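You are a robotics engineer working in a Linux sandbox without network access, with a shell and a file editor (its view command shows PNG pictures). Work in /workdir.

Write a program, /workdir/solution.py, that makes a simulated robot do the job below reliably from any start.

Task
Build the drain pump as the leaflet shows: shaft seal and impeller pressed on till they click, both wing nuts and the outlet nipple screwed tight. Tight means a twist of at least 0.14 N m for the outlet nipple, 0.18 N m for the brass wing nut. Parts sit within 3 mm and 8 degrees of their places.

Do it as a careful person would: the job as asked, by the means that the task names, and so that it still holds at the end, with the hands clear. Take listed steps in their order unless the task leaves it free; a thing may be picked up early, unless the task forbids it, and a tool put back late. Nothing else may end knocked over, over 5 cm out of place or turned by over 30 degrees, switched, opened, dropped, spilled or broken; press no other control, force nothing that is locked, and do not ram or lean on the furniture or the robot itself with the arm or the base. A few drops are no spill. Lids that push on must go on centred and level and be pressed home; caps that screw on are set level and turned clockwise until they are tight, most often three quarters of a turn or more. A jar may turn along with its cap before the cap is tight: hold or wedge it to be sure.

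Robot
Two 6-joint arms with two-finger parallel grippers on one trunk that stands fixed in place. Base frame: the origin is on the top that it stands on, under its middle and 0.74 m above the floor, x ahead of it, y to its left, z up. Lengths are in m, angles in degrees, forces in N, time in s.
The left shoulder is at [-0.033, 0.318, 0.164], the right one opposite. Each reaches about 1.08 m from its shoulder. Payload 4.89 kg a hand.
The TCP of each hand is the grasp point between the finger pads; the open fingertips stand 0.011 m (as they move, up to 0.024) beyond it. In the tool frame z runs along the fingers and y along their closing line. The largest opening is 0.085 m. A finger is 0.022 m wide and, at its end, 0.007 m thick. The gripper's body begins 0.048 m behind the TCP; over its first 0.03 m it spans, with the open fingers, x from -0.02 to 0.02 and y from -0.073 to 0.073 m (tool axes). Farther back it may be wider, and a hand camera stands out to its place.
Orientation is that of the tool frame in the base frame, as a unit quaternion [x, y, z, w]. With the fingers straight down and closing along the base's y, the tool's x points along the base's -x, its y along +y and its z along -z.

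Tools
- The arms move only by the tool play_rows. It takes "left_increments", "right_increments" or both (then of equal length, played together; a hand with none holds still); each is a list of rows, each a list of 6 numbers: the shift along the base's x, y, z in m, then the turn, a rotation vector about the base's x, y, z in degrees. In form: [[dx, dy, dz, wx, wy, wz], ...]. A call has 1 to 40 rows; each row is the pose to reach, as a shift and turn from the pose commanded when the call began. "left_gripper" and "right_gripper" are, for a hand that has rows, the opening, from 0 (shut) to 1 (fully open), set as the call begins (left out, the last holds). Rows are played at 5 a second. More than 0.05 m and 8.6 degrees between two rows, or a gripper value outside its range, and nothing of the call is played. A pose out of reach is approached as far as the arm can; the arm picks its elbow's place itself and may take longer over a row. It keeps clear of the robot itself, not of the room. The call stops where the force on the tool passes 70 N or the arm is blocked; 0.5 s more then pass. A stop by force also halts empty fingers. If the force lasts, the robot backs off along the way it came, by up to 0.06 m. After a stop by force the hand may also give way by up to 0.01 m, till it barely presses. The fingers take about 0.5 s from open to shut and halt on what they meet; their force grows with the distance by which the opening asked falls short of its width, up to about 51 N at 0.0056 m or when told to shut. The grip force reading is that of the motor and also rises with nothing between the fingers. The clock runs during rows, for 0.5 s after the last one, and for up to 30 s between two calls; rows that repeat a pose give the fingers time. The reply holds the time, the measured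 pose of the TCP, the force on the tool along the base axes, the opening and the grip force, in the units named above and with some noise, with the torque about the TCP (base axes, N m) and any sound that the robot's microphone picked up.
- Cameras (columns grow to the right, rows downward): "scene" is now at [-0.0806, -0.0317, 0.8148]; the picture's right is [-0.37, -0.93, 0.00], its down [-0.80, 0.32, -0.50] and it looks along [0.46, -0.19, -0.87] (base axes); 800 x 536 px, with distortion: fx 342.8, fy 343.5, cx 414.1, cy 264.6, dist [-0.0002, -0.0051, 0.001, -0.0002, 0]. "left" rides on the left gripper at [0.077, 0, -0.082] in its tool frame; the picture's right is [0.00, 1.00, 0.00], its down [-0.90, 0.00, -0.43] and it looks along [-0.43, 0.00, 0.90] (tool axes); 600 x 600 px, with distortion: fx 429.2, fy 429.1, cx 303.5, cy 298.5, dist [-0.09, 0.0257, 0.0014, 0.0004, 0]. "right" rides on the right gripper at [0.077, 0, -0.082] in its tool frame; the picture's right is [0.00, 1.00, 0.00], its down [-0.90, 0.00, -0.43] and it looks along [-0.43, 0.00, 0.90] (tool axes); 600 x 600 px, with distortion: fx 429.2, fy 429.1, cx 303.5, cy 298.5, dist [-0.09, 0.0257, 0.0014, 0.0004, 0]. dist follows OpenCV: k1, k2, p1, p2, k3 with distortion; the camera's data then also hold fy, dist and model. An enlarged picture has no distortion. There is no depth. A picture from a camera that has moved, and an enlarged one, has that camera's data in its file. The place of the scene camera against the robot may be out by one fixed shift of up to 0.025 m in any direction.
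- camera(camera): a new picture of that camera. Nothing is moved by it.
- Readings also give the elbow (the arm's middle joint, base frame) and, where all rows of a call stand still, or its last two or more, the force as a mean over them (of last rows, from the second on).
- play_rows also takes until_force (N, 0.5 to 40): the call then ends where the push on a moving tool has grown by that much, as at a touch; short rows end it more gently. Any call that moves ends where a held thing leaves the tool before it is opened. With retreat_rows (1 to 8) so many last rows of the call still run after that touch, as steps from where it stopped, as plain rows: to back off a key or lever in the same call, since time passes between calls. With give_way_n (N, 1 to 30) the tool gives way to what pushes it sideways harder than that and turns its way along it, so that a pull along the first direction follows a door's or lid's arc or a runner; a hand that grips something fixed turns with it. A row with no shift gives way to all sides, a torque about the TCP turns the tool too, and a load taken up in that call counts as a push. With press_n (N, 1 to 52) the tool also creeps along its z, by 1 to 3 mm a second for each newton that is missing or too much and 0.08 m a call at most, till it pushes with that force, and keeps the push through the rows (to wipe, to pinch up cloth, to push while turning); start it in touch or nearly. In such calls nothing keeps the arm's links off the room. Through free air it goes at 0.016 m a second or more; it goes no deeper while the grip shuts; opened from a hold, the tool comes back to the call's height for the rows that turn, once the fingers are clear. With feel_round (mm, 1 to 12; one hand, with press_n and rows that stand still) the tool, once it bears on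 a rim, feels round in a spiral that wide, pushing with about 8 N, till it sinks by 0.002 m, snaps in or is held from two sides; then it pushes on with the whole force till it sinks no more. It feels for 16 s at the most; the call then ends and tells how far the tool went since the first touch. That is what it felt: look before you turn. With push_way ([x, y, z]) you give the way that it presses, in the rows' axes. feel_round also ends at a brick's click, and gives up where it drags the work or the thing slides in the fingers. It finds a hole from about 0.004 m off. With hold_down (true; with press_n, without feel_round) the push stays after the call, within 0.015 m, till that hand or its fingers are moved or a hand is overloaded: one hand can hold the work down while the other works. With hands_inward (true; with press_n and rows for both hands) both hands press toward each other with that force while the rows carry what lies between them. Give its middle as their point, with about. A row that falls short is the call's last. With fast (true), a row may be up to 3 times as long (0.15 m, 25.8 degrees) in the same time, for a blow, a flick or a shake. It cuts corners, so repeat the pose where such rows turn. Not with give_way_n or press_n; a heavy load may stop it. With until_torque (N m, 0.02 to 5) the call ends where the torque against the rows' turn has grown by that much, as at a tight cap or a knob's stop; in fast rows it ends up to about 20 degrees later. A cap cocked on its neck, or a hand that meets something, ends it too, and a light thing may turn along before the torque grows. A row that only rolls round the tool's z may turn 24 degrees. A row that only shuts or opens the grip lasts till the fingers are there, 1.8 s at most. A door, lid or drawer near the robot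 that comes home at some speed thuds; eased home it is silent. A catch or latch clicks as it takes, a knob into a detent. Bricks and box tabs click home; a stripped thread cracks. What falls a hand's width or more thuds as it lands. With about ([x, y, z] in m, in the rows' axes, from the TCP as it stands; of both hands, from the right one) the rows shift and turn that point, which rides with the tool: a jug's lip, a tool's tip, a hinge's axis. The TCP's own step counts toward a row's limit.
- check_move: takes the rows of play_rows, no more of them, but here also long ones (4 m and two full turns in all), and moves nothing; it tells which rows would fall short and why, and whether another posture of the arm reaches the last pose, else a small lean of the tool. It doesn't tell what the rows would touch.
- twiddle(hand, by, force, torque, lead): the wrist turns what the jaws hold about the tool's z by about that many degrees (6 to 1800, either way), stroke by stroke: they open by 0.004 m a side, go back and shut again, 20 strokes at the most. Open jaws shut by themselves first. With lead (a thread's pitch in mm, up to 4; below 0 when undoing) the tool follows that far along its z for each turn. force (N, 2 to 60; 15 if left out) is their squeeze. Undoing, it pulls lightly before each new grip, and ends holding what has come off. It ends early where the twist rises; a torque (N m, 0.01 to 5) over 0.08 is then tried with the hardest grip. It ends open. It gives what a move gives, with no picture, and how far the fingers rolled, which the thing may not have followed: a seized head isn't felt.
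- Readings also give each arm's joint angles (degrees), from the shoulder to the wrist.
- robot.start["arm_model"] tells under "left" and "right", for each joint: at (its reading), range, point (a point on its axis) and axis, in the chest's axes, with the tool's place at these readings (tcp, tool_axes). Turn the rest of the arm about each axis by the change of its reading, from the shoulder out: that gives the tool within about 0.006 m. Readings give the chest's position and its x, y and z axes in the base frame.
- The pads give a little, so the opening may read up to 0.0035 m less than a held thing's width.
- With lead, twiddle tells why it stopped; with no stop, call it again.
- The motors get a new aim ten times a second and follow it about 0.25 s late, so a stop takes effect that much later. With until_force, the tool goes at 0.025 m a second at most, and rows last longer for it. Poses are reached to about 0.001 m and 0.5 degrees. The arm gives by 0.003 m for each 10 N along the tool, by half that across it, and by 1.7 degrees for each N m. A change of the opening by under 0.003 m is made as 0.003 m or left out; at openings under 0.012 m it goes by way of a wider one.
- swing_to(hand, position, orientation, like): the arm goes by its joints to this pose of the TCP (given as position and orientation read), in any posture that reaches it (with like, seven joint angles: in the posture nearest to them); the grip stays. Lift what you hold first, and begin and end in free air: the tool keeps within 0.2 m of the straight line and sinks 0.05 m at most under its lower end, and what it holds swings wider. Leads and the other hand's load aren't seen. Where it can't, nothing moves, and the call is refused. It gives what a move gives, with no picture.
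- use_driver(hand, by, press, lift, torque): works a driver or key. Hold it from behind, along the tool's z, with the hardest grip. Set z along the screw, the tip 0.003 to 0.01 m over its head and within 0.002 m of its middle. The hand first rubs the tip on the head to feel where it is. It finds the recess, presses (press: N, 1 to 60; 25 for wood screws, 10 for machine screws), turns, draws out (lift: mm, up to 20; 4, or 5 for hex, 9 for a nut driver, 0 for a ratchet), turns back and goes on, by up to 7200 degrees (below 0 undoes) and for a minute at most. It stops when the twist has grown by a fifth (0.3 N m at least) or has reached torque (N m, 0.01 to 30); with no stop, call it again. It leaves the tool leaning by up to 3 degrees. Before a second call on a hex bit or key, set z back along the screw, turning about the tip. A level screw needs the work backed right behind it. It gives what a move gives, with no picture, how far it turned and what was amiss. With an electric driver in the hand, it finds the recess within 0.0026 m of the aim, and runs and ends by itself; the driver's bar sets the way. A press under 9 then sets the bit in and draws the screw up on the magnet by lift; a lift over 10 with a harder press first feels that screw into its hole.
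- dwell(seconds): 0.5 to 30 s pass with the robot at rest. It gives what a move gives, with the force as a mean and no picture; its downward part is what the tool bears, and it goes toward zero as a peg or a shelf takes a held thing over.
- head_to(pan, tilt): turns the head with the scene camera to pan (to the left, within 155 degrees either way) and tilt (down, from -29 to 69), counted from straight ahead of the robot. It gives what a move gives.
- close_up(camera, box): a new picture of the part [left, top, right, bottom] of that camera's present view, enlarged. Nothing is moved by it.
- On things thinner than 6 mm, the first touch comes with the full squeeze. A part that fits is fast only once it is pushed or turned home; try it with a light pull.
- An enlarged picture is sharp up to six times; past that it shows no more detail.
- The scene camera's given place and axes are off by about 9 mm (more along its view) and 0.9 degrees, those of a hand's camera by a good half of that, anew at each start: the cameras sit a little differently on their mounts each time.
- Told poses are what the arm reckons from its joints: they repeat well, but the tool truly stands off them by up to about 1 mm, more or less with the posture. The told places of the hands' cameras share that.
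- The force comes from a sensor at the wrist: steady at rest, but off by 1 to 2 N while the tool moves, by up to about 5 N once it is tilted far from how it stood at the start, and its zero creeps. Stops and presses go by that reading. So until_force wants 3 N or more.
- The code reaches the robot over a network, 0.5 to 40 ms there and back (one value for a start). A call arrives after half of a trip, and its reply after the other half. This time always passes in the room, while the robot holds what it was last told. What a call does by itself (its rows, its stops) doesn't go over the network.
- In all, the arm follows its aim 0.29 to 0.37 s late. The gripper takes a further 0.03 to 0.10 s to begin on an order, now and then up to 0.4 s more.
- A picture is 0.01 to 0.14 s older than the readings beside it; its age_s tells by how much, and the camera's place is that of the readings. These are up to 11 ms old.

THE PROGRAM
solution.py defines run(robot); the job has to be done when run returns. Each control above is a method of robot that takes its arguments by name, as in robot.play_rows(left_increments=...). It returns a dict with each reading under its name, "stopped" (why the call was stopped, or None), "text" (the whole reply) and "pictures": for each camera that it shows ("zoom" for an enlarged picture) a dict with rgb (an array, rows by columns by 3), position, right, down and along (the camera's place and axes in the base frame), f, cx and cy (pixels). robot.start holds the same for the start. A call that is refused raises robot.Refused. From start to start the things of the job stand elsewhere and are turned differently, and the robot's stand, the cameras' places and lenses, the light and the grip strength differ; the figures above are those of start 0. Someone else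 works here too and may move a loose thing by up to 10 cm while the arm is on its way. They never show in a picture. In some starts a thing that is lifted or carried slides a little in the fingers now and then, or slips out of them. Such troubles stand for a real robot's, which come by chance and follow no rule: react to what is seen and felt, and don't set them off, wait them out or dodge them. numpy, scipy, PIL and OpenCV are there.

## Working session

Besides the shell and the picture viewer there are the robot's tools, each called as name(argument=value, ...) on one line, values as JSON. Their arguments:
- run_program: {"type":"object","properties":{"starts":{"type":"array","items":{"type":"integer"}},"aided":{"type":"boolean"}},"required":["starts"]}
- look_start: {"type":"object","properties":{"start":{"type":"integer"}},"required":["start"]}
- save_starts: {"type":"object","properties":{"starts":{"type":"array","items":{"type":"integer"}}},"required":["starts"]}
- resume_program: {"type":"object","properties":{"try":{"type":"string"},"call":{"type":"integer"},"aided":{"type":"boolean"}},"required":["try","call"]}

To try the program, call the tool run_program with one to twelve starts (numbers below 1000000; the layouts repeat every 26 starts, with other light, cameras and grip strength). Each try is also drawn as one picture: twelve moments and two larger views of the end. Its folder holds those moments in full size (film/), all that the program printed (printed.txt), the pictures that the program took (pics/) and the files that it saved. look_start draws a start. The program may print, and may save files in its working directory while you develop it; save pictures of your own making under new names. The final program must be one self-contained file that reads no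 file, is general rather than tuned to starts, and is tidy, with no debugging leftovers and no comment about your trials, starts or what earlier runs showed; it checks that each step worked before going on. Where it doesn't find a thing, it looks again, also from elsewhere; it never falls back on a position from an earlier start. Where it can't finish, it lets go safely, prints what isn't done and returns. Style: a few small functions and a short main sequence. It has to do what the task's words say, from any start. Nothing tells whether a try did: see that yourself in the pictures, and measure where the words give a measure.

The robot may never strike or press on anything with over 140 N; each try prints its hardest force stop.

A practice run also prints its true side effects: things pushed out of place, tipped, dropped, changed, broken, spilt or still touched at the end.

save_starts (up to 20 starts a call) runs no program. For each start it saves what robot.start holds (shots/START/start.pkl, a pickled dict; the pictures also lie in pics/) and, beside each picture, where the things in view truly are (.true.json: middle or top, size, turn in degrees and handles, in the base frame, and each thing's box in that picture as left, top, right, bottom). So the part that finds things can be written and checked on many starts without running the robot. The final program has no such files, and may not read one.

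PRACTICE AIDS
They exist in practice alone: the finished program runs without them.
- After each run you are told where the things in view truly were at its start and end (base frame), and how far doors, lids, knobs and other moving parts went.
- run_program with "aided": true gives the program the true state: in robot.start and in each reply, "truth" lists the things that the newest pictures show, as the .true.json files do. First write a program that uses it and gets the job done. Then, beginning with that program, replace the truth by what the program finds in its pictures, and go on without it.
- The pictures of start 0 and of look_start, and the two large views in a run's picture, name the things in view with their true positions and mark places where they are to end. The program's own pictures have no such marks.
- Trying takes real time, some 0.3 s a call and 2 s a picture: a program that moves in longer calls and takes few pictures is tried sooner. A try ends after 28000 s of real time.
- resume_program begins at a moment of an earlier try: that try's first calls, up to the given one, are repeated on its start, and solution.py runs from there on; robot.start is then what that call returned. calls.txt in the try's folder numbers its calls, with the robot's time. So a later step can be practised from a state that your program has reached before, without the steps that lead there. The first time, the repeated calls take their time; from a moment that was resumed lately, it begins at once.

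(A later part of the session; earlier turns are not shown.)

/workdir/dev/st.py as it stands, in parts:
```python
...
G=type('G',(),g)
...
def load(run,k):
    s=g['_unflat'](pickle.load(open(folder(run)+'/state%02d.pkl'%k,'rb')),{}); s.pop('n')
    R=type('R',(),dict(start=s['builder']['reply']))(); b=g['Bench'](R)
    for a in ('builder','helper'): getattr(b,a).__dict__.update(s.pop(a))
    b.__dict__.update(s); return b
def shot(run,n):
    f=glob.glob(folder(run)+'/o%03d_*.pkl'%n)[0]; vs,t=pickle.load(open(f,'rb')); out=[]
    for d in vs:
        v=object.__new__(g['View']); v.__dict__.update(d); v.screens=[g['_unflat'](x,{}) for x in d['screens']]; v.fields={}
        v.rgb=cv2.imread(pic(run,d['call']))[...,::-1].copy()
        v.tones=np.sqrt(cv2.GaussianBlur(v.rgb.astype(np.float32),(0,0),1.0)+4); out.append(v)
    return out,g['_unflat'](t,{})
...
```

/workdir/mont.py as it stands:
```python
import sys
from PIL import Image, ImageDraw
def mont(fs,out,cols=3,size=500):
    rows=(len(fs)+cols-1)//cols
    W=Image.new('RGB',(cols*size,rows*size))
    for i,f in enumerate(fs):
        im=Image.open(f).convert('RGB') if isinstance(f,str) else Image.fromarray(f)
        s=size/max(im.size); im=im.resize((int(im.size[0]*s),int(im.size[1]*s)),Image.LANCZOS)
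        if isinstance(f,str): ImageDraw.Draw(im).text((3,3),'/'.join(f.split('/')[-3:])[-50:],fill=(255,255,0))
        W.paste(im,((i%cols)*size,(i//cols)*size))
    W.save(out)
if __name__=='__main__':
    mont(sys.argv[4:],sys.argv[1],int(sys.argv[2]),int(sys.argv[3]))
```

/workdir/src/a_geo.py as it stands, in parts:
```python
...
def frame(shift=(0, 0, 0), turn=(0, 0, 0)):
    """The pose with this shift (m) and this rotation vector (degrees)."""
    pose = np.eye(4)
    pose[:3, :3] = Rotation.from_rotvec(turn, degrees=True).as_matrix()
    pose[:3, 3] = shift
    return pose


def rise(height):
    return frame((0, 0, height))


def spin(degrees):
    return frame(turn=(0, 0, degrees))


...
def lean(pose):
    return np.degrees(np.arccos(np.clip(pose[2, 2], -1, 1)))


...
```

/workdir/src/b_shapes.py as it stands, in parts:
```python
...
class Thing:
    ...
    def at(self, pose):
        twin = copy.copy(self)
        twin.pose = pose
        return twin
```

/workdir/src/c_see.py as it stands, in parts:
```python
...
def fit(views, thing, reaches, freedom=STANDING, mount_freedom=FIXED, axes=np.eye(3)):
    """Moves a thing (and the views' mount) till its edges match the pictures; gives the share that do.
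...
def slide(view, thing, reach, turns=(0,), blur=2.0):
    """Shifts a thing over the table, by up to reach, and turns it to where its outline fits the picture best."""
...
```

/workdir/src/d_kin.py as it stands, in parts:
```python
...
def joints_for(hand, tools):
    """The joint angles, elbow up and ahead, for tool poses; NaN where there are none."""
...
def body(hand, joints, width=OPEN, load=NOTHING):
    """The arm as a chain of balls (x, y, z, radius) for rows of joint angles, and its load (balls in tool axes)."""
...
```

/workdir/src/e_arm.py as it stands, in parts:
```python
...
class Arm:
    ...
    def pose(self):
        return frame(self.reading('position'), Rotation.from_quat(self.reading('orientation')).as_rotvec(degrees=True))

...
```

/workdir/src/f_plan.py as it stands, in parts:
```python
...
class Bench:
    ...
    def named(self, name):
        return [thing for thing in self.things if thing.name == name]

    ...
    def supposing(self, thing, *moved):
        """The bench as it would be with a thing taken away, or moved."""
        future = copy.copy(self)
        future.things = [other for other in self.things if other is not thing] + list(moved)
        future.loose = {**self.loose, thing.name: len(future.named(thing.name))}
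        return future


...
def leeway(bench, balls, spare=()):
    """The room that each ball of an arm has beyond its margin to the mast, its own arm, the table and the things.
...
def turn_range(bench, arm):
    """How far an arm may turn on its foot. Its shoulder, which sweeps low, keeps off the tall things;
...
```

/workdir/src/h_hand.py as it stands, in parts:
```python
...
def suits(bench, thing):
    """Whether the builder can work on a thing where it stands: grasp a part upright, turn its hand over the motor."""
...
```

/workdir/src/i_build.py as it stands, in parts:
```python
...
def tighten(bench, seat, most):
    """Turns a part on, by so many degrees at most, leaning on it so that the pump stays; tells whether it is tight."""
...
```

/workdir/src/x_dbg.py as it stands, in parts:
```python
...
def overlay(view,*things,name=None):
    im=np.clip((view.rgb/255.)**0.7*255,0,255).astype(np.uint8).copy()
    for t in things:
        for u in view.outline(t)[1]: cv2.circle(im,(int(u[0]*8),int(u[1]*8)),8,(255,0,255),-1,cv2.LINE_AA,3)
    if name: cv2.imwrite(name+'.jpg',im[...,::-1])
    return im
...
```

```bash
cd /workdir && for s in 39 44 45 47 48; do echo == $s; grep -B4 -A7 "TROUBLE.*\(held up\|slipped\)" runs/035_start$s/log.txt | grep -v "free_hand\|release" | cut -c1-200; done
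```

```text
== 39
  r:reach_rou #157 t=207 (434.3 -399.7 25.7 | 82.3 lean 0.3) w=28.0 g=0 F=[ 0.8 -0.1  0.7] T=[0.03 0.11 0.03]  
  r:take    #159 t=210 (433.8 -399.4 76.3 | 82.3 lean 0.3) w=14.8 g=41 F=[ 0.5  0.1 -0.2] T=[0.   0.05 0.  ]  
   holds nut True (433.8 -399.9 50.2 | 82.9 lean 0.0) share 0.93 o035_held hold (0.5 0.0 26.1 | -0.6 lean 0.3)
  r:follow  #162 t=214 (414.5 -339.8 201.2 | 129.2 lean 0.4) w=0.0 g=32 F=[ 0.4 -1.   0. ] T=[0.15 0.05 0.  ] stopped in row 7 (right hand): the held thing left the tool; the commanded pose is now the
TROUBLE the right arm was held up on its way ['start_thread', 'line_up', 'hover', 'go', 'travel', 'follow']
   seen motor (223.8 -172.2 0.0 | -34.9 lean 0.0) doubt 0.012 score 0.70
   seen nipple (207.2 -425.0 0.0 | 0.0 lean 0.0) doubt 0.012 score 0.69
   seen ball (135.1 -291.7 0.0 | 0.0 lean 0.0) doubt 0.012 score 0.97
   seen nut (417.4 -354.9 0.0 | 52.4 lean 0.0) doubt 0.012 score 0.72
== 44
  r:reach_rou #225 t=334 (335.9 -448.5 26.7 | 27.1 lean 0.3) w=28.1 g=0 F=[ 0.1 -0.1  0. ] T=[0.02 0.   0.02]  
  r:take    #227 t=338 (335.0 -449.2 76.4 | 27.1 lean 0.3) w=14.8 g=37 F=[ 0.5 -0.1 -0.2] T=[0.06 0.04 0.  ]  
   holds nut True (335.2 -449.3 49.7 | 26.0 lean 0.0) share 0.91 o048_held hold (-0.1 0.2 26.7 | 1.1 lean 0.3)
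  r:follow  #230 t=341 (349.0 -428.4 209.0 | 49.4 lean 0.2) w=0.0 g=29 F=[ 0.4 -0.5 -0.4] T=[0.08 0.01 0.02] stopped in row 4 (right hand): the held thing left the tool; the commanded pose is now the 
TROUBLE the right arm was held up on its way ['start_thread', 'line_up', 'hover', 'go', 'travel', 'follow']
   seen nipple (573.8 -553.6 0.0 | 0.0 lean 0.0) doubt 0.012 score 0.74
   seen ball (412.0 -314.8 0.0 | 0.0 lean 0.0) doubt 0.012 score 0.97
   seen nut (489.6 -487.9 0.0 | 137.3 lean 0.0) doubt 0.012 score 0.60
   seen ball (413.7 -315.0 0.0 | 0.0 lean 0.0) doubt 0.012 score 0.92
== 45
  r:reach_rou #268 t=418 (319.1 -397.8 27.6 | 27.2 lean 12.1) w=28.1 g=0 F=[-0.6  0.4 -0.1] T=[-0.07 -0.08  0.04]  
  r:take    #270 t=422 (328.6 -392.6 77.2 | 27.2 lean 12.1) w=14.9 g=50 F=[-0.7  0.1 -1. ] T=[-0.04 -0.08  0.01]  
   holds nut True (328.4 -392.5 49.1 | 26.8 lean 0.0) share 0.82 o056_held hold (0.2 -0.2 28.1 | 0.4 lean 12.1)
  r:follow  #273 t=425 (377.6 -388.0 199.6 | 44.6 lean 11.7) w=0.0 g=41 F=[-0.4  0.6 -0.1] T=[-0.12 -0.06  0.03] stopped in row 3 (right hand): the held thing left the tool; the commanded pose is now 
TROUBLE the right arm was held up on its way ['start_thread', 'fetch', 'make_handy', 'relocate', 'set_down', 'go', 'travel', 'follow']
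   seen motor (320.4 -270.6 0.0 | -151.0 lean 0.0) doubt 0.012 score 0.80
   seen ball (260.3 -445.4 0.0 | -0.0 lean 0.0) doubt 0.012 score 0.89
   seen motor (321.4 -270.7 0.0 | -150.9 lean 0.0) doubt 0.012 score 0.75
   seen ball (262.4 -445.9 0.0 | 0.0 lean 0.0) doubt 0.012 score 0.92
== 47
   track seal True (238.4 -225.2 0.0 | 0.0 lean 0.0) share 0.49 o009_seal
  r:reach_rou #80 t=155 (238.8 -224.2 31.5 | -89.8 lean 11.8) w=34.5 g=0 F=[-0.8  0.3  1.1] T=[-0.03 -0.11  0.04]  
  r:reach_rou #81 t=156 (238.8 -224.3 28.4 | -89.8 lean 12.0) w=34.5 g=0 F=[-0.8  0.1  1.1] T=[ 0.01 -0.11  0.04]  
  r:take    #83 t=159 (238.7 -214.0 77.9 | -89.8 lean 11.8) w=16.5 g=0 F=[-0.4 -0.1 -0.2] T=[-0.02 -0.07  0.01]  
TROUBLE the seal slipped from the fingers ['lay_on_shaft', 'fetch', 'make_handy', 'relocate', 'take', 'check_hold']
   seen board (189.5 -146.1 0.0 | -53.9 lean 0.0) doubt 0.012 score 0.79
   seen motor (348.5 -303.1 0.0 | -126.8 lean 0.0) doubt 0.012 score 0.69
   seen ring (148.3 -89.5 19.0 | -0.0 lean 0.0) doubt 0.012 score 0.89
   seen ball (243.8 -59.2 0.0 | 0.0 lean 0.0) doubt 0.012 score 0.88
--
   track nut True (395.4 -433.9 0.0 | 158.8 lean 0.0) share 0.78 o049_nut
  r:reach_rou #258 t=396 (395.8 -434.6 28.4 | 158.6 lean 0.3) w=27.9 g=0 F=[-0.4  0.   0.1] T=[-0.02 -0.04  0.02]  
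  r:reach_rou #259 t=397 (395.7 -434.4 26.2 | 158.6 lean 0.3) w=27.9 g=0 F=[-0.7  0.   0.1] T=[-0.02 -0.1   0.03]  
  r:take    #261 t=400 (395.3 -434.6 76.2 | 158.6 lean 0.3) w=0.0 g=42 F=[-0.4  0.1 -0.8] T=[-0.01 -0.05 -0.01] stopped in row 6 (right hand): the held thing left the tool; the commanded pose is now t
TROUBLE the nut slipped from the fingers ['start_thread', 'fetch', 'take', 'check_hold']
   seen motor (351.6 -298.3 0.0 | -126.7 lean 0.0) doubt 0.012 score 0.75
   seen nipple (283.7 -586.9 0.0 | -0.0 lean 0.0) doubt 0.012 score 0.69
   seen nut (393.8 -435.8 0.0 | 14.7 lean 0.0) doubt 0.012 score 0.67
   seen nut (533.8 -454.9 0.0 | 44.7 lean 0.0) doubt 0.012 score 0.57
== 48
  r:reach_rou #59 t=103 (228.6 30.0 27.3 | -179.9 lean 0.5) w=33.6 g=0 F=[1. 0. 0.] T=[0.   0.13 0.01]  
  r:take    #61 t=106 (228.6 30.5 77.4 | -179.9 lean 0.5) w=18.8 g=12 F=[ 0.8 -0.3  0. ] T=[0.04 0.11 0.  ]  
   holds seal True (229.3 30.4 50.5 | -59.9 lean 0.0) share 0.63 o011_held hold (-0.4 -0.6 26.9 | -120.0 lean 0.5)
  r:follow  #64 t=110 (288.7 -47.1 211.6 | 159.0 lean 0.1) w=15.5 g=0 F=[0.3 0.4 0.2] T=[-0.08  0.03  0.  ] stopped in row 4 (right hand): the held thing left the tool; the commanded pose is now the m
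TROUBLE the right arm was held up on its way ['lay_on_shaft', 'line_up', 'hover', 'go', 'travel', 'follow']
   seen board (197.6 -146.5 0.0 | -59.9 lean 0.0) doubt 0.012 score 0.79
   seen impeller (126.3 -226.7 0.0 | 39.8 lean 0.0) doubt 0.012 score 0.77
   seen ring (162.6 -86.0 19.0 | -0.0 lean 0.0) doubt 0.012 score 0.91
   seen ball (289.3 -205.1 0.0 | 0.0 lean 0.0) doubt 0.012 score 0.83
```

```bash
cd /workdir && sed -n '/^STEP 8/,/^STEP 9/p' runs/035_start42/log.txt | cut -c1-250 | head -22; sed -n '/^STEP 15/,$p' runs/035_start42/log.txt | cut -c1-200 | head -12; grep -n "inv \|nipple" runs/035_start42/log.txt | cut -c1-140 | head -24; ls runs/035_start42 | grep -v "^o0\|state"; ls runs/035_start42/pics | head -3
```

```text
STEP 8 put the housing on call 182 t=275 cpu=28
   track housing True (571.1 -594.1 0.0 | 158.4 lean 0.0) share 0.85 o036_housing
   track housing True (571.1 -594.1 0.0 | 158.4 lean 0.0) share 0.45 o037_housing
  r:reach_rou #189 t=286 (571.5 -593.9 63.3 | -111.4 lean 0.3) w=46.1 g=0 F=[0.  0.5 0.1] T=[-0.07  0.02  0.03]  
  r:reach_rou #190 t=287 (571.4 -593.9 60.3 | -111.4 lean 0.3) w=46.1 g=0 F=[0.1 0.8 0.3] T=[-0.09  0.03  0.02]  
TROUBLE the fingers missed the housing ['lay_housing', 'fetch', 'take']
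  r:free_hand #193 t=293 (570.2 -593.4 199.7 | -111.8 lean 0.2) w=46.4 g=0 F=[ 0.4  0.7 -1. ] T=[-0.1   0.05  0.  ]  
  l:free_hand #194 t=294 (-73.9 118.8 420.6 | 89.8 lean 0.3) w=56.3 g=0 F=[-0.3  0.5  0.4] T=[-0.07 -0.05 -0.01]  
   track housing False (567.3 -585.8 0.0 | 152.7 lean 0.0) share 0.15 o038_housing
TROUBLE the housing was not where it had been seen ['lay_housing', 'fetch', 'take', 'look_over']
  r:free_hand #198 t=304 (572.3 -594.3 200.2 | -111.8 lean 0.2) w=46.4 g=0 F=[ 0.1  0.2 -0.3] T=[-0.03  0.01  0.  ]  
  l:free_hand #199 t=305 (-73.9 118.8 420.6 | 89.8 lean 0.3) w=56.3 g=0 F=[-0.3  0.5  0.3] T=[-0.07 -0.04  0.  ]  
   seen motor (379.5 -539.1 0.0 | 48.4 lean 0.0) doubt 0.012 score 0.85
   seen housing (664.0 -626.1 0.0 | 162.9 lean 0.0) doubt 0.012 score 0.78
   track housing True (663.3 -624.3 0.0 | 163.0 lean 0.0) share 0.86 o039_housing
   track housing True (663.4 -624.1 0.0 | 163.0 lean 0.0) share 0.87 o040_housing
  r:reach_rou #207 t=316 (663.5 -624.2 63.6 | -107.1 lean 0.1) w=46.4 g=0 F=[0.3 0.5 0.3] T=[-0.07  0.04  0.02]  
  r:reach_rou #208 t=317 (663.4 -624.4 60.6 | -107.1 lean 0.1) w=46.4 g=0 F=[0.3 0.4 0.4] T=[-0.07  0.03  0.02]  
  r:take    #210 t=321 (663.2 -624.0 110.4 | -107.1 lean 0.1) w=30.1 g=41 F=[-0.3  0.4 -1.4] T=[-0.07 -0.04  0.01]  
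   holds housing True (663.3 -623.8 49.7 | 163.0 lean 0.0) share 0.80 o041_held hold (0.0 0.2 60.7 | 89.9 lean 0.1)
   holds housing True (379.2 -538.7 126.1 | 48.1 lean 0.0) share 0.84 o042_held hold (0.3 0.6 60.3 | 89.8 lean 0.2)
   track motor True (378.9 -539.6 0.0 | 48.4 lean 0.0) share 0.94 o043_pump
STEP 15 start the nipple call 530 t=819 cpu=56
TROUBLE neither hand can move the nipple ['start_thread', 'fetch', 'make_handy', 'relocate']
  r:free_hand #531 t=821 (419.8 -577.7 199.8 | 152.3 lean 0.3) w=30.4 g=0 F=[-0.2  0.6 -1.3] T=[-0.08 -0.04 -0.02]  
  l:free_hand #532 t=822 (-73.9 118.7 420.6 | 89.8 lean 0.3) w=56.3 g=0 F=[-0.4  0.5  0.1] T=[-0.07 -0.07  0.  ]  
TROUBLE neither hand can move the nipple ['start_thread', 'fetch', 'make_handy', 'relocate']
  r:free_hand #533 t=823 (419.8 -577.8 199.7 | 152.3 lean 0.3) w=30.4 g=0 F=[ 0.1  0.5 -1.1] T=[-0.06  0.   -0.03]  
  l:free_hand #534 t=824 (-73.9 118.7 420.6 | 89.8 lean 0.3) w=56.3 g=0 F=[-0.5 -0.1 -0.3] T=[ 0.01 -0.07 -0.01]  
TROUBLE neither hand can move the nipple ['start_thread', 'fetch', 'make_handy', 'relocate']
  r:free_hand #535 t=825 (419.8 -577.8 199.7 | 152.3 lean 0.3) w=30.4 g=0 F=[-0.3  0.5 -1.1] T=[-0.06 -0.04 -0.02]  
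  l:free_hand #536 t=826 (-73.9 118.7 420.6 | 89.8 lean 0.3) w=56.3 g=0 F=[-0.1 -0.1 -0.2] T=[ 0.02 -0.03  0.  ]  
TROUBLE neither hand can move the nipple ['start_thread', 'fetch', 'make_handy', 'relocate']
  r:free_hand #537 t=828 (419.8 -577.8 200.9 | 152.3 lean 0.3) w=30.4 g=0 F=[ 0.1  0.2 -1.1] T=[-0.02  0.01 -0.02]  
8:   inv leaflet (525.8 -141.4 0.0 | -39.7 lean 0.0) doubt 0.012 score 0.62
9:   inv ring (131.8 -99.8 19.0 | 0.0 lean 0.0) doubt 0.012 score 0.82
10:   inv nut (267.1 -282.9 0.0 | 81.5 lean 0.0) doubt 0.012 score 0.67
11:   inv impeller (55.0 -293.6 0.0 | 11.4 lean 0.0) doubt 0.012 score 0.76
12:   inv motor (374.0 -546.8 0.0 | 48.3 lean 0.0) doubt 0.012 score 0.67
13:   inv housing (571.9 -590.8 0.0 | 158.0 lean 0.0) doubt 0.012 score 0.61
14:   inv nipple (404.9 -528.1 0.0 | -0.0 lean 0.0) doubt 0.012 score 0.65
15:   inv ball (277.8 -218.8 0.0 | -0.0 lean 0.0) doubt 0.012 score 0.87
16:   inv nut (385.7 -318.4 0.0 | 156.1 lean 0.0) doubt 0.012 score 0.68
17:   inv board (193.4 -125.0 0.0 | -20.1 lean 0.0) doubt 0.012 score 0.71
18:   inv seal (283.1 -384.0 0.0 | 0.0 lean 0.0) doubt 0.012 score 0.76
353:STEP 15 start the nipple call 530 t=819 cpu=56
354:TROUBLE neither hand can move the nipple ['start_thread', 'fetch', 'make_handy', 'relocate']
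357:TROUBLE neither hand can move the nipple ['start_thread', 'fetch', 'make_handy', 'relocate']
360:TROUBLE neither hand can move the nipple ['start_thread', 'fetch', 'make_handy', 'relocate']
363:TROUBLE neither hand can move the nipple ['start_thread', 'fetch', 'make_handy', 'relocate']
366:TROUBLE neither hand can move the nipple ['start_thread', 'fetch', 'make_handy', 'relocate']
369:TROUBLE neither hand can move the nipple ['start_thread', 'fetch', 'make_handy', 'relocate']
372:TROUBLE neither hand can move the nipple ['start_thread', 'fetch', 'make_handy', 'relocate']
375:TROUBLE neither hand can move the nipple ['start_thread', 'fetch', 'make_handy', 'relocate']
376:Gave up: neither hand can move the nipple. Not done: start the nipple; run the nipple down; tighten the nipple.
calls.txt
film
film.png
log.txt
pics
printed.txt
solution.py
000_left.json
000_left.png
000_right.json
```

```bash
cd /workdir && sed -n '/^STEP 1 /,/^STEP 2/p' runs/035_start41/log.txt | cut -c1-200; sed -n 50,56p runs/035_start41/calls.txt | cut -c1-420; for s in 46 49 50; do echo == $s; grep -B5 -A3 "TROUBLE" runs/035_start$s/log.txt | grep -v "free_hand\|release\|seen " | cut -c1-170; done
```

```text
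STEP 1 find the parts call 3 t=4 cpu=0
   seen motor (303.1 -285.8 0.0 | -156.4 lean 0.0) doubt 0.050 score 0.70
   seen motor (302.9 -285.8 0.0 | -156.6 lean 0.0) doubt 0.050 score 0.73
   seen motor (289.6 -284.4 0.0 | -156.6 lean 0.0) doubt 0.012 score 0.71
   seen motor (290.6 -277.7 0.0 | -156.9 lean 0.0) doubt 0.012 score 0.72
   seen motor (290.8 -274.9 0.0 | -156.8 lean 0.0) doubt 0.025 score 0.76
   seen motor (289.2 -280.7 0.0 | -156.6 lean 0.0) doubt 0.012 score 0.78
   seen motor (291.0 -282.9 0.0 | -156.6 lean 0.0) doubt 0.012 score 0.61
   inv leaflet (474.7 -148.0 0.0 | -43.6 lean 0.0) doubt 0.012 score 0.60
   inv board (166.4 -115.1 0.0 | -46.4 lean 0.0) doubt 0.012 score 0.76
   inv motor (289.2 -280.7 0.0 | -156.6 lean 0.0) doubt 0.012 score 0.78
   inv impeller (269.2 82.9 0.0 | 21.2 lean 0.0) doubt 0.012 score 0.83
   inv ring (115.9 -62.4 19.0 | -0.0 lean 0.0) doubt 0.012 score 0.87
   inv ball (73.6 -129.5 0.0 | -0.0 lean 0.0) doubt 0.012 score 0.96
   inv seal (127.0 -309.4 0.0 | 0.0 lean 0.0) doubt 0.012 score 0.86
   inv nut (432.8 -483.4 0.0 | 111.1 lean 0.0) doubt 0.012 score 0.82
   inv nut (515.6 -717.1 0.0 | 33.0 lean 0.0) doubt 0.012 score 0.49
   inv housing (562.9 -530.0 0.0 | -20.7 lean 0.0) doubt 0.012 score 0.86
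  r:attempt #49 t=107 (257.7 -683.8 420.8 | 102.6 lean 0.1) w=85.1 g=0 F=[0.  0.2 0. ] T=[-0.04 -0.04  0.04]  
STEP 2 stand the motor ready call 49 t=107 cpu=29
50 110.7 s play_rows
51 110.8 s close_up
52 113.6 s play_rows
53 114.7 s play_rows
54 116.1 s play_rows
55 117.1 s play_rows
56 118.1 s play_rows
== 46
   track ring True (160.1 -78.6 19.0 | -0.0 lean 0.0) share 0.93 o004_ring
   track seal True (240.9 -189.1 0.0 | -0.0 lean 0.0) share 0.92 o005_seal
   track seal True (240.9 -189.1 0.0 | -0.0 lean 0.0) share 0.47 o006_seal
  r:reach_rou #45 t=88 (240.8 -189.5 30.8 | 135.0 lean 0.2) w=34.1 g=0 F=[-0.1  0.1  0.5] T=[-0.02 -0.02  0.02]  
  r:reach_rou #46 t=89 (240.6 -189.5 28.0 | 135.0 lean 0.2) w=34.1 g=0 F=[-0.3  0.2  0.2] T=[-0.03 -0.05  0.01]  
TROUBLE the fingers missed the seal ['lay_on_shaft', 'fetch', 'take']
   track seal False (241.1 -189.5 0.0 | -0.0 lean 0.0) share 0.00 o007_seal
== 49
  r:tighten #477 t=787 (339.5 -243.1 137.5 | -45.0 lean 0.2) w=3.2 g=32 F=[ 0.5  4.2 -0.8] T=[-0.01 -0.12  0.26]  
  r:let_go_of #479 t=790 (339.8 -243.6 182.7 | -45.3 lean 0.1) w=38.1 g=0 F=[-0.3  0.1 -1.4] T=[-0.01 -0.04  0.  ]  
  r:attempt #480 t=791 (339.9 -243.5 182.6 | -45.3 lean 0.1) w=38.1 g=0 F=[-0.3  0.2 -1.4] T=[-0.03 -0.04 -0.01]  
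STEP 14 put the ball in call 480 t=791 cpu=49
   track ball False (241.6 -128.1 0.0 | 5.0 lean 0.0) share 0.15 o074_ball
--
  r:attempt #513 t=830 (407.1 -278.3 187.8 | -149.9 lean 0.3) w=29.7 g=0 F=[-0.7  0.9 -1.1] T=[-0.12 -0.08 -0.01]  
STEP 15 start the nipple call 513 t=830 cpu=54
   track nipple True (451.8 -644.0 0.0 | -0.0 lean 0.0) share 0.75 o082_nipple
   track nipple False (451.8 -644.0 0.0 | -0.0 lean 0.0) share 0.39 o083_nipple
TROUBLE the nipple was not under the hand ['start_thread', 'fetch', 'take']
   track nipple False (431.0 -636.6 0.0 | -0.0 lean 0.0) share 0.01 o084_nipple
== 50
  r:attempt #268 t=404 (391.8 -325.3 183.8 | 86.6 lean 0.2) w=38.0 g=0 F=[0.1 0.8 0.3] T=[-0.11  0.04 -0.03]  
STEP 11 start the second wing nut call 268 t=404 cpu=26
   track ball False (300.7 -156.8 0.0 | -0.0 lean 0.0) share 0.00 o050_ball
   track nut True (227.6 -245.0 0.0 | 17.5 lean 0.0) share 0.71 o051_nut
   track nut False (227.6 -245.0 0.0 | 17.5 lean 0.0) share 0.35 o052_nut
TROUBLE the nut was not under the hand ['start_thread', 'fetch', 'make_handy', 'relocate', 'take']
   track ball False (300.7 -156.8 0.0 | -0.0 lean 0.0) share 0.00 o053_ball
   track nut False (247.9 -267.1 0.0 | 49.1 lean 0.0) share 0.02 o054_nut
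```

```bash
cd /workdir && grep -n -B3 -A3 "passes\|force on\|70" runs/035_start42/log.txt | grep -i -B3 -A3 "stopped in row.*\(force\|70\)" | grep -v "until\|grown" | cut -c1-260 | head -20; grep -o "stopped in row [0-9]* ([a-z]* hand): .\{25\}" -h runs/035_*/log.txt | sed 's/row [0-9]*//; s/[0-9.]\+/N/g' | sort | uniq -c; python3 - <<'EOF'
import re,glob
for f in sorted(glob.glob('/workdir/runs/035_*/log.txt')):
    t=open(f).read(); m=re.search(r'STEP 13.*?STEP 14',t,re.S)
    if not m: continue
    out=[]
    for blk in m.group(0).split('r:let_go_of')[:-1]:
        rows=re.findall(r'r:tighten.*?\| (-?[\d.]+) lean.*?T=\[\s*\S+\s+\S+\s+(\S+?)\s*\]',blk)
        h=[float(a) for a,b in rows]; T=[float(b) for a,b in rows]
        out.append('%d/%.2f'%((h[0]-h[-3])%360,T[-3]))
    print(f[-10:-8],out)
EOF
```

```text
31-   holds seal True (292.4 -384.0 47.7 | 0.2 lean 0.0) share 0.69 o006_held hold (0.2 -0.1 30.5 | -180.0 lean 12.3)
32-   holds seal True (380.8 -239.0 26.2 | 30.3 lean 0.0) share 0.74 o007_held hold (-0.5 -0.3 30.5 | -179.9 lean 12.0)
33-  r:set_down #46 t=79 (379.9 -241.2 42.9 | -149.6 lean 12.0) w=18.2 g=8 F=[-0.5  0.3  0.1] T=[-0.05 -0.04  0.04]  
34:  r:lower   #47 t=81 (380.1 -241.0 28.4 | -149.6 lean 12.0) w=18.2 g=8 F=[-0.5  0.1 -0.1] T=[-0.03 -0.04  0.05] stopped in row 8 (right hand): the force on the tool changed by as much as was asked; the commanded  
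35-  r:release #49 t=84 (388.8 -235.1 77.8 | -149.6 lean 12.0) w=33.9 g=0 F=[-0.7  0.1 -0.3] T=[-0.01 -0.06  0.01]  
36-   track ball True (267.3 -225.2 0.0 | 5.0 lean 0.0) share 1.00 o008_ball
37-   track seal True (378.8 -241.9 0.0 | 30.3 lean 0.0) share 0.96 o009_seal
--
46-   holds seal True (379.3 -539.9 100.6 | -121.4 lean 0.0) share 0.77 o014_held hold (-1.5 -1.4 29.0 | -150.0 lean 0.1)
47-   track motor True (379.3 -539.6 0.0 | 48.4 lean 0.0) share 0.94 o015_pump
48-  r:line_up #71 t=107 (379.0 -537.9 124.9 | 88.1 lean 0.1) w=18.2 g=6 F=[-0.2  0.8  0.5] T=[-0.11 -0.01  0.02]  
49:  r:lower   #72 t=109 (379.4 -538.1 114.6 | 88.1 lean 0.1) w=18.2 g=6 F=[0.2 0.8 0.1] T=[-0.1   0.03  0.02] stopped in row 7 (right hand): the force on the tool changed by as much as was asked; the commanded  
50-  r:sink    #73 t=113 (379.3 -538.4 99.2 | 88.1 lean 0.0) w=18.2 g=6 F=[-0.1  1.2  0.4] T=[-0.09  0.01  0.  ] stopped in row 4 (right hand): it sank and bears again, or is held from two sides; the commanded pos 
51-  r:sink    #74 t=114 (379.2 -538.2 102.3 | 88.1 lean 0.0) w=18.2 g=6 F=[ 0.2  0.5 -0.2] T=[-0.08  0.04  0.  ]  
52-  r:lower   #75 t=115 (379.1 -538.5 99.3 | 88.2 lean 0.0) w=18.2 g=6 F=[-0.8  1.3  3.2] T=[-0.05  0.01  0.01]  
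--
55-STEP 4 press the seal home call 78 t=120 cpu=20
56-   track motor True (379.1 -539.5 0.0 | 48.5 lean 0.0) share 0.92 o016_pump
57-  r:press_hom #82 t=122 (378.7 -539.3 124.0 | 78.4 lean 0.0) w=8.3 g=0 F=[-0.4  0.3  0.3] T=[-0.04 -0.06  0.03]  
58:  r:press_hom #83 t=125 (378.8 -539.6 108.8 | 78.4 lean 0.0) w=8.3 g=0 F=[-0.2  0.6  1.6] T=[-0.09 -0.04  0.01] stopped in row 9 (right hand): the force on the tool changed by as much as was asked; the commanded  
      5 stopped in  (left hand): the force on the tool cha
      1 stopped in  (left hand): the held thing left the t
     11 stopped in  (right hand): it sank and bears again, 
    124 stopped in  (right hand): the force on the tool cha
      7 stopped in  (right hand): the held thing left the t
39 ['124/0.04', '124/0.05', '123/0.04', '123/0.05', '77/0.31', '45/0.31', '2/0.46']
40 ['123/0.02', '123/0.01', '124/-0.01', '123/0.00', '81/0.25', '56/0.25', '3/0.43']
42 ['123/0.04', '123/0.04', '123/0.03', '123/0.03', '71/0.28', '50/0.30', '3/0.50']
46 ['122/0.04', '137/0.03', '124/0.04', '123/0.04', '75/0.36', '41/0.29', '3/0.54']
47 ['139/0.04', '123/0.05', '123/0.05', '123/0.04', '64/0.36', '60/0.35', '3/0.59']
48 ['123/0.03', '122/0.02', '123/0.03', '123/0.03', '80/0.33', '47/0.26', '2/0.47']
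49 ['121/0.02', '122/0.05', '138/0.04', '137/0.06', '54/0.28', '44/0.35', '3/0.48']
50 ['121/0.01', '123/0.03', '124/0.01', '122/0.02', '84/0.27', '57/0.29', '2/0.51']
```

```bash
cd /workdir && grep -c crack runs/035_*/log.txt | tr '\n' ' '; sed -n '/^STEP 11/,$p' runs/035_start44/log.txt | grep "track\|seen nut" | head -8 | cut -c1-150;  sed -n '/^STEP 11/,$p' runs/035_start45/log.txt | grep "track\|seen nut" | head -8 | cut -c1-150; ls runs/035_start44/*.jpg | tail -9; ls runs/035_start45/film runs/035_start43/film
```

```text
runs/035_start39/log.txt:0 runs/035_start40/log.txt:0 runs/035_start41/log.txt:0 runs/035_start42/log.txt:0 runs/035_start43/log.txt:0 runs/035_start44/log.txt:0 runs/035_start45/log.txt:0 runs/035_start46/log.txt:0 runs/035_start47/log.txt:0 runs/035_start48/log.txt:0 runs/035_start49/log.txt:0 runs/035_start50/log.txt:0    track nut False (297.3 -448.4 0.0 | 44.4 lean 0.0) share 0.29 o059_nut
   seen nut (288.3 -440.0 0.0 | 172.4 lean 0.0) doubt 0.012 score 0.46
   track nut False (291.2 -437.9 6.3 | 174.4 lean 8.5) share 0.28 o060_nut
   seen nut (288.7 -435.6 0.0 | 8.2 lean 0.0) doubt 0.012 score 0.48
   track nut False (288.7 -437.8 1.0 | 10.0 lean 0.0) share 0.25 o061_nut
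   seen nut (288.6 -440.0 0.0 | 171.9 lean 0.0) doubt 0.012 score 0.48
   track nut False (288.4 -437.3 2.9 | 174.6 lean 9.2) share 0.28 o062_nut
   seen nut (289.3 -436.5 0.0 | 11.1 lean 0.0) doubt 0.012 score 0.48
   track nut True (318.9 -397.4 0.0 | 26.5 lean 0.0) share 0.86 o054_nut
   track nut True (318.8 -397.4 0.0 | 27.2 lean 0.0) share 0.81 o055_nut
   seen nut (403.1 -273.2 0.0 | 158.2 lean 0.0) doubt 0.012 score 0.45
runs/035_start44/o058_nut.jpg
runs/035_start44/o059_nut.jpg
runs/035_start44/o060_nut.jpg
runs/035_start44/o061_nut.jpg
runs/035_start44/o062_nut.jpg
runs/035_start44/o063_nut.jpg
runs/035_start44/o064_nut.jpg
runs/035_start44/o065_nut.jpg
runs/035_start44/o066_nut.jpg
runs/035_start43/film:
00_0s.png
01_39s.png
02_65s.png
03_105s.png
04_169s.png
05_216s.png
06_310s.png
07_388s.png
08_547s.png
09_762s.png
10_845s.png
11_941s.png

runs/035_start45/film:
00_0s.png
01_27s.png
02_58s.png
03_78s.png
04_103s.png
05_134s.png
06_171s.png
07_213s.png
08_264s.png
09_311s.png
10_391s.png
11_492s.png
```

```bash
cd /workdir && python3 - <<'EOF'
import sys; sys.path.insert(0,'dev')
from st import *
ims=[]
for run,n in (('035_start44',60),('035_start44',61),('035_start44',62),('035_start44',63),('035_start44',58),('035_start45',55)):
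    vs,t=shot(run,n); ims.append(cv2.resize(vs[-1].rgb,(450,450)))
cv2.imwrite('v/a.png',np.vstack([np.hstack(ims[:3]),np.hstack(ims[3:])])[...,::-1])
EOF
python3 mont.py v/b.png 2 640 runs/035_start43/film/03_105s.png runs/035_start43/film/11_941s.png runs/035_start45/film/11_492s.png $(ls runs/035_start45/pics/*zoom.png | sort -V | tail -1)
```

```text
(no output)
```

View /workdir/v/a.png

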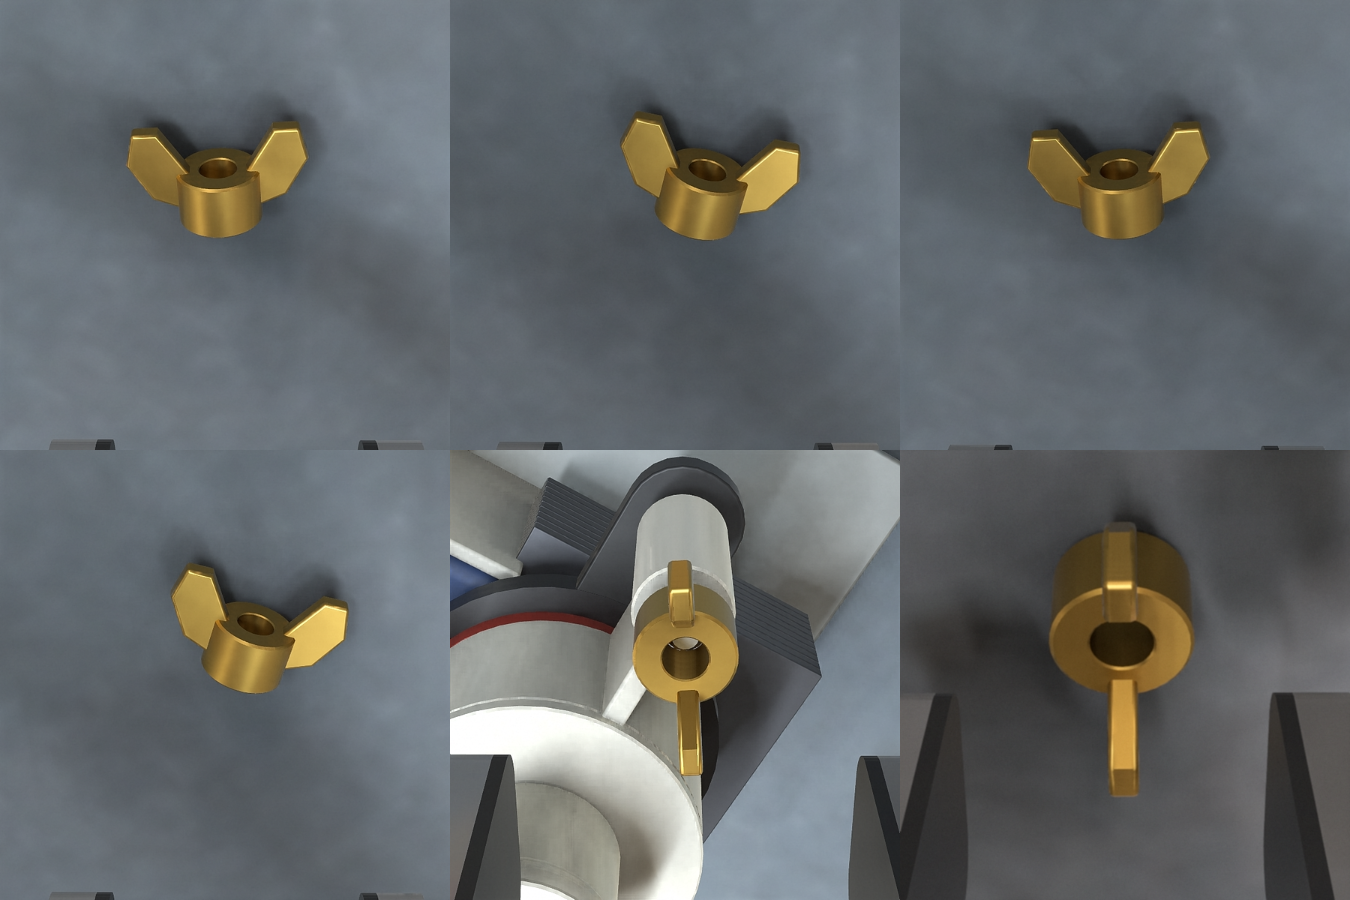

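View /workdir/v/b.png

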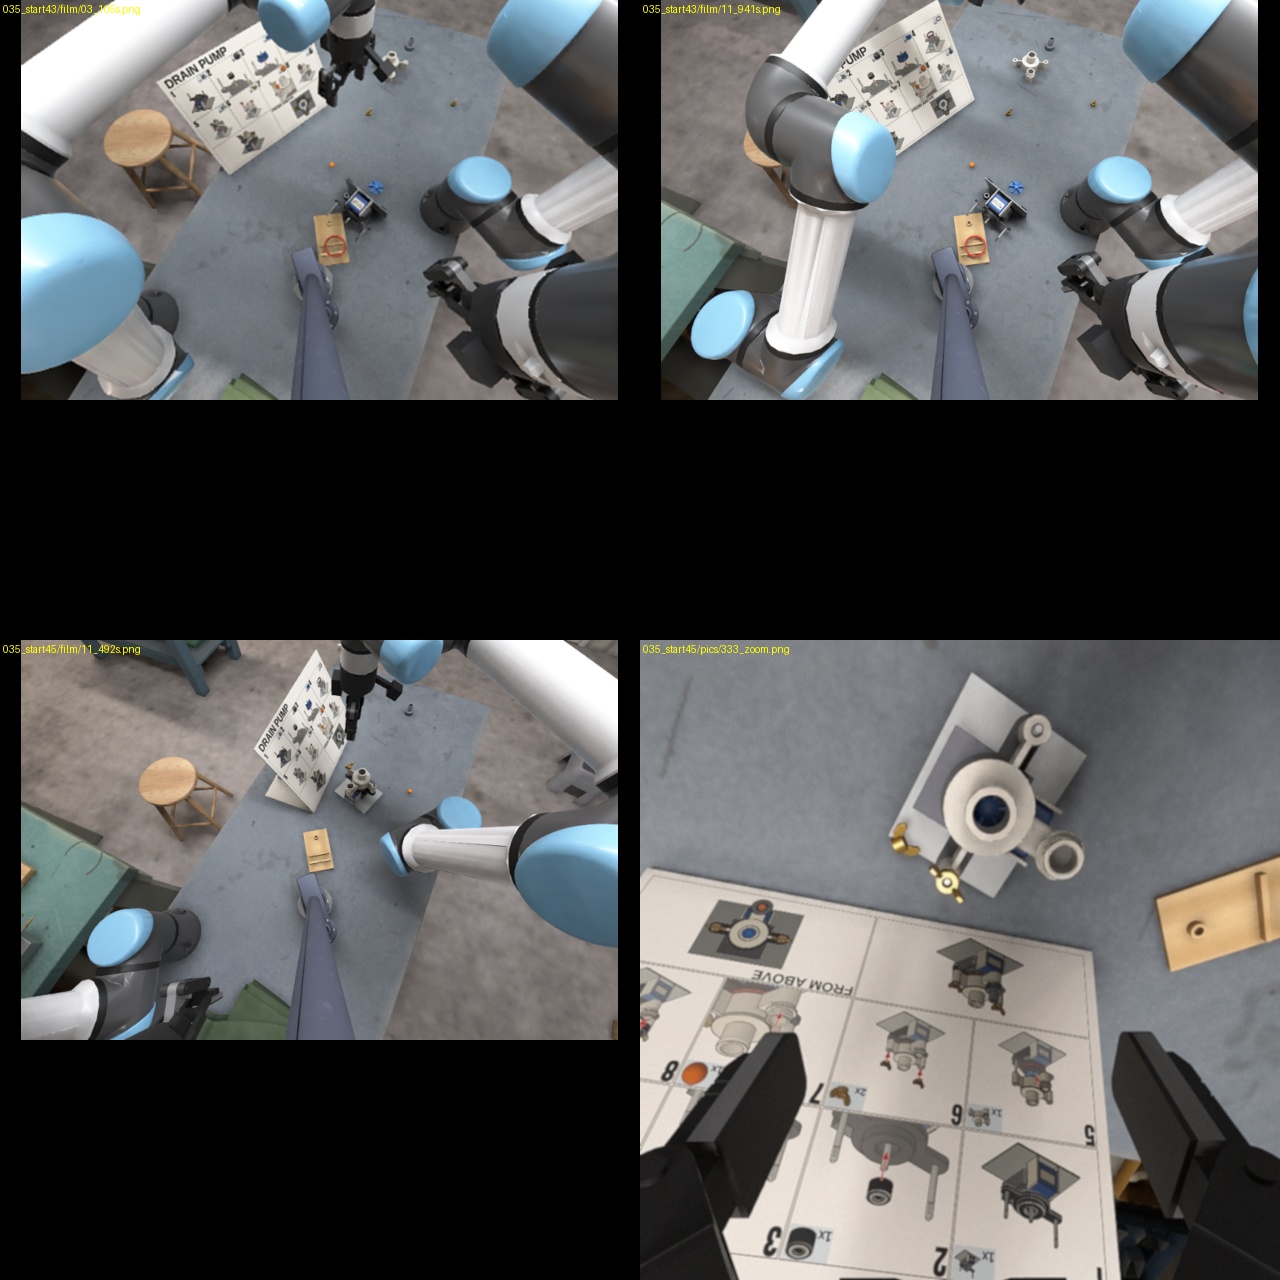

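```bash
cd /workdir
python3 - <<'EOF'
import sys; sys.path.insert(0,'dev')
from st import *
b=load('035_start41',2); m=b.named('motor')[0]
print(G.suits(b,m), G.turn_range(b,b.builder), b.builder.joints, b.helper.joints)
m.pose=G.frame((.2951,-.2777,0),(0,0,-156.8)); m.doubt=.002
print(G.suits(b,m), G.turn_range(b,b.builder))
pump=m.at(m.pose); pump.shape=G.FINISHED; f=b.supposing(m,pump)
places=[m.pose@G.frame((x*.001,y*.001,.15)) for x,y in ((0,0),(-G.STUD,0),(G.STUD,0),(0,G.OUTLET))]
for p in places:
    q=G.joints_for('right',np.array([p@G.spin(t)@G.DOWN for t in range(0,360,30)])); ok=np.isfinite(q[:,0]); B=G.body('right',q[ok],.04); lw=G.leeway(f,B,[pump])
    print(q[ok][0].round(),lw.min(1).round(3),lw.argmin(1))
print(G.turn_range(f,b.builder))
# nut lying
for n in (59,60,61,62,63):
    vs,t=shot('035_start44',n); v=vs[-1]; best=None
    for roll in (-22,0,22):
        for turn in range(0,360,15):
            tw=t.at(G.frame((.297,-.437,.0075))@G.spin(turn)@G.frame(turn=(90,0,0))@G.spin(roll)@G.rise(-.009))
            s=G.slide(v,tw,.006,blur=3)
            if best is None or s>best[0]: best=(s,tw,roll,turn)
    tw=best[1]; sh=G.fit([v],tw,(3,2,2)+G.FINE,(.02,.02,.0005,20,20,20))
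    print(n,round(best[0],2),best[2:],round(sh,2),tw.pose[:3,3],'axis',tw.pose[:3,2],'wings',tw.pose[:3,0])
    cv2.imwrite('v/n%d.png'%n,cv2.resize(G.overlay(v,tw)[100:400,130:470,::-1],None,fx=2,fy=2))
    if n==60: pickle.dump(tw.pose,open('/tmp/nutpose.pkl','wb'))
EOF
python3 mont.py v/a.png 2 680 v/n60.png v/n63.png
```

```text
False (np.int64(-168), np.float64(-77.0)) [-77.  -24.2  97.7  73.4  90.1   0.3] [ 44.2  54.1  41.2 122.1  75.1 -27.1]
False (np.int64(-168), np.float64(-69.0))
[  2. -33. 142. 109.  90. -21.] [0.02  0.024 0.034 0.035 0.034 0.024 0.02  0.024 0.034 0.035 0.034 0.024] [57 57 57 56 56 56 56 56 56 57 57 57]
[  6. -22. 137. 115.  90. -17.] [0.039 0.031 0.031 0.033 0.034 0.04  0.039 0.031 0.031 0.033 0.034 0.04 ] [57 57 57 57 57 57 56 56 56 56 56 56]
[ -4. -47. 146.  99.  90. -27.] [0.024 0.033 0.025 0.031 0.031 0.039 0.033 0.025 0.031 0.029 0.018] [53 55 55 55 56 56 54 54 54 53 53]
[ 15. -30. 141. 111.  90.  -9.] [0.025 0.025 0.025 0.025 0.025 0.025 0.025 0.025 0.025 0.025 0.025 0.025] [57 56 57 56 57 57 57 57 57 57 57 57]
(np.int64(-168), np.float64(-77.0))
59 0.67 (0, 90) 0.74 [ 0.288 -0.438  0.007] axis [ 0.997 -0.075 -0.022] wings [0.076 0.997 0.016]
60 0.62 (0, 90) 0.77 [ 0.288 -0.438  0.008] axis [ 0.996 -0.085 -0.023] wings [ 0.084  0.994 -0.065]
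61 0.63 (0, 90) 0.73 [ 0.288 -0.438  0.007] axis [ 0.996 -0.084 -0.022] wings [0.085 0.996 0.03 ]
62 0.61 (0, 90) 0.76 [ 0.287 -0.438  0.007] axis [ 0.996 -0.085 -0.023] wings [ 0.083  0.995 -0.062]
63 0.65 (0, 90) 0.76 [ 0.288 -0.438  0.007] axis [ 0.997 -0.08  -0.022] wings [0.08  0.997 0.023]
```

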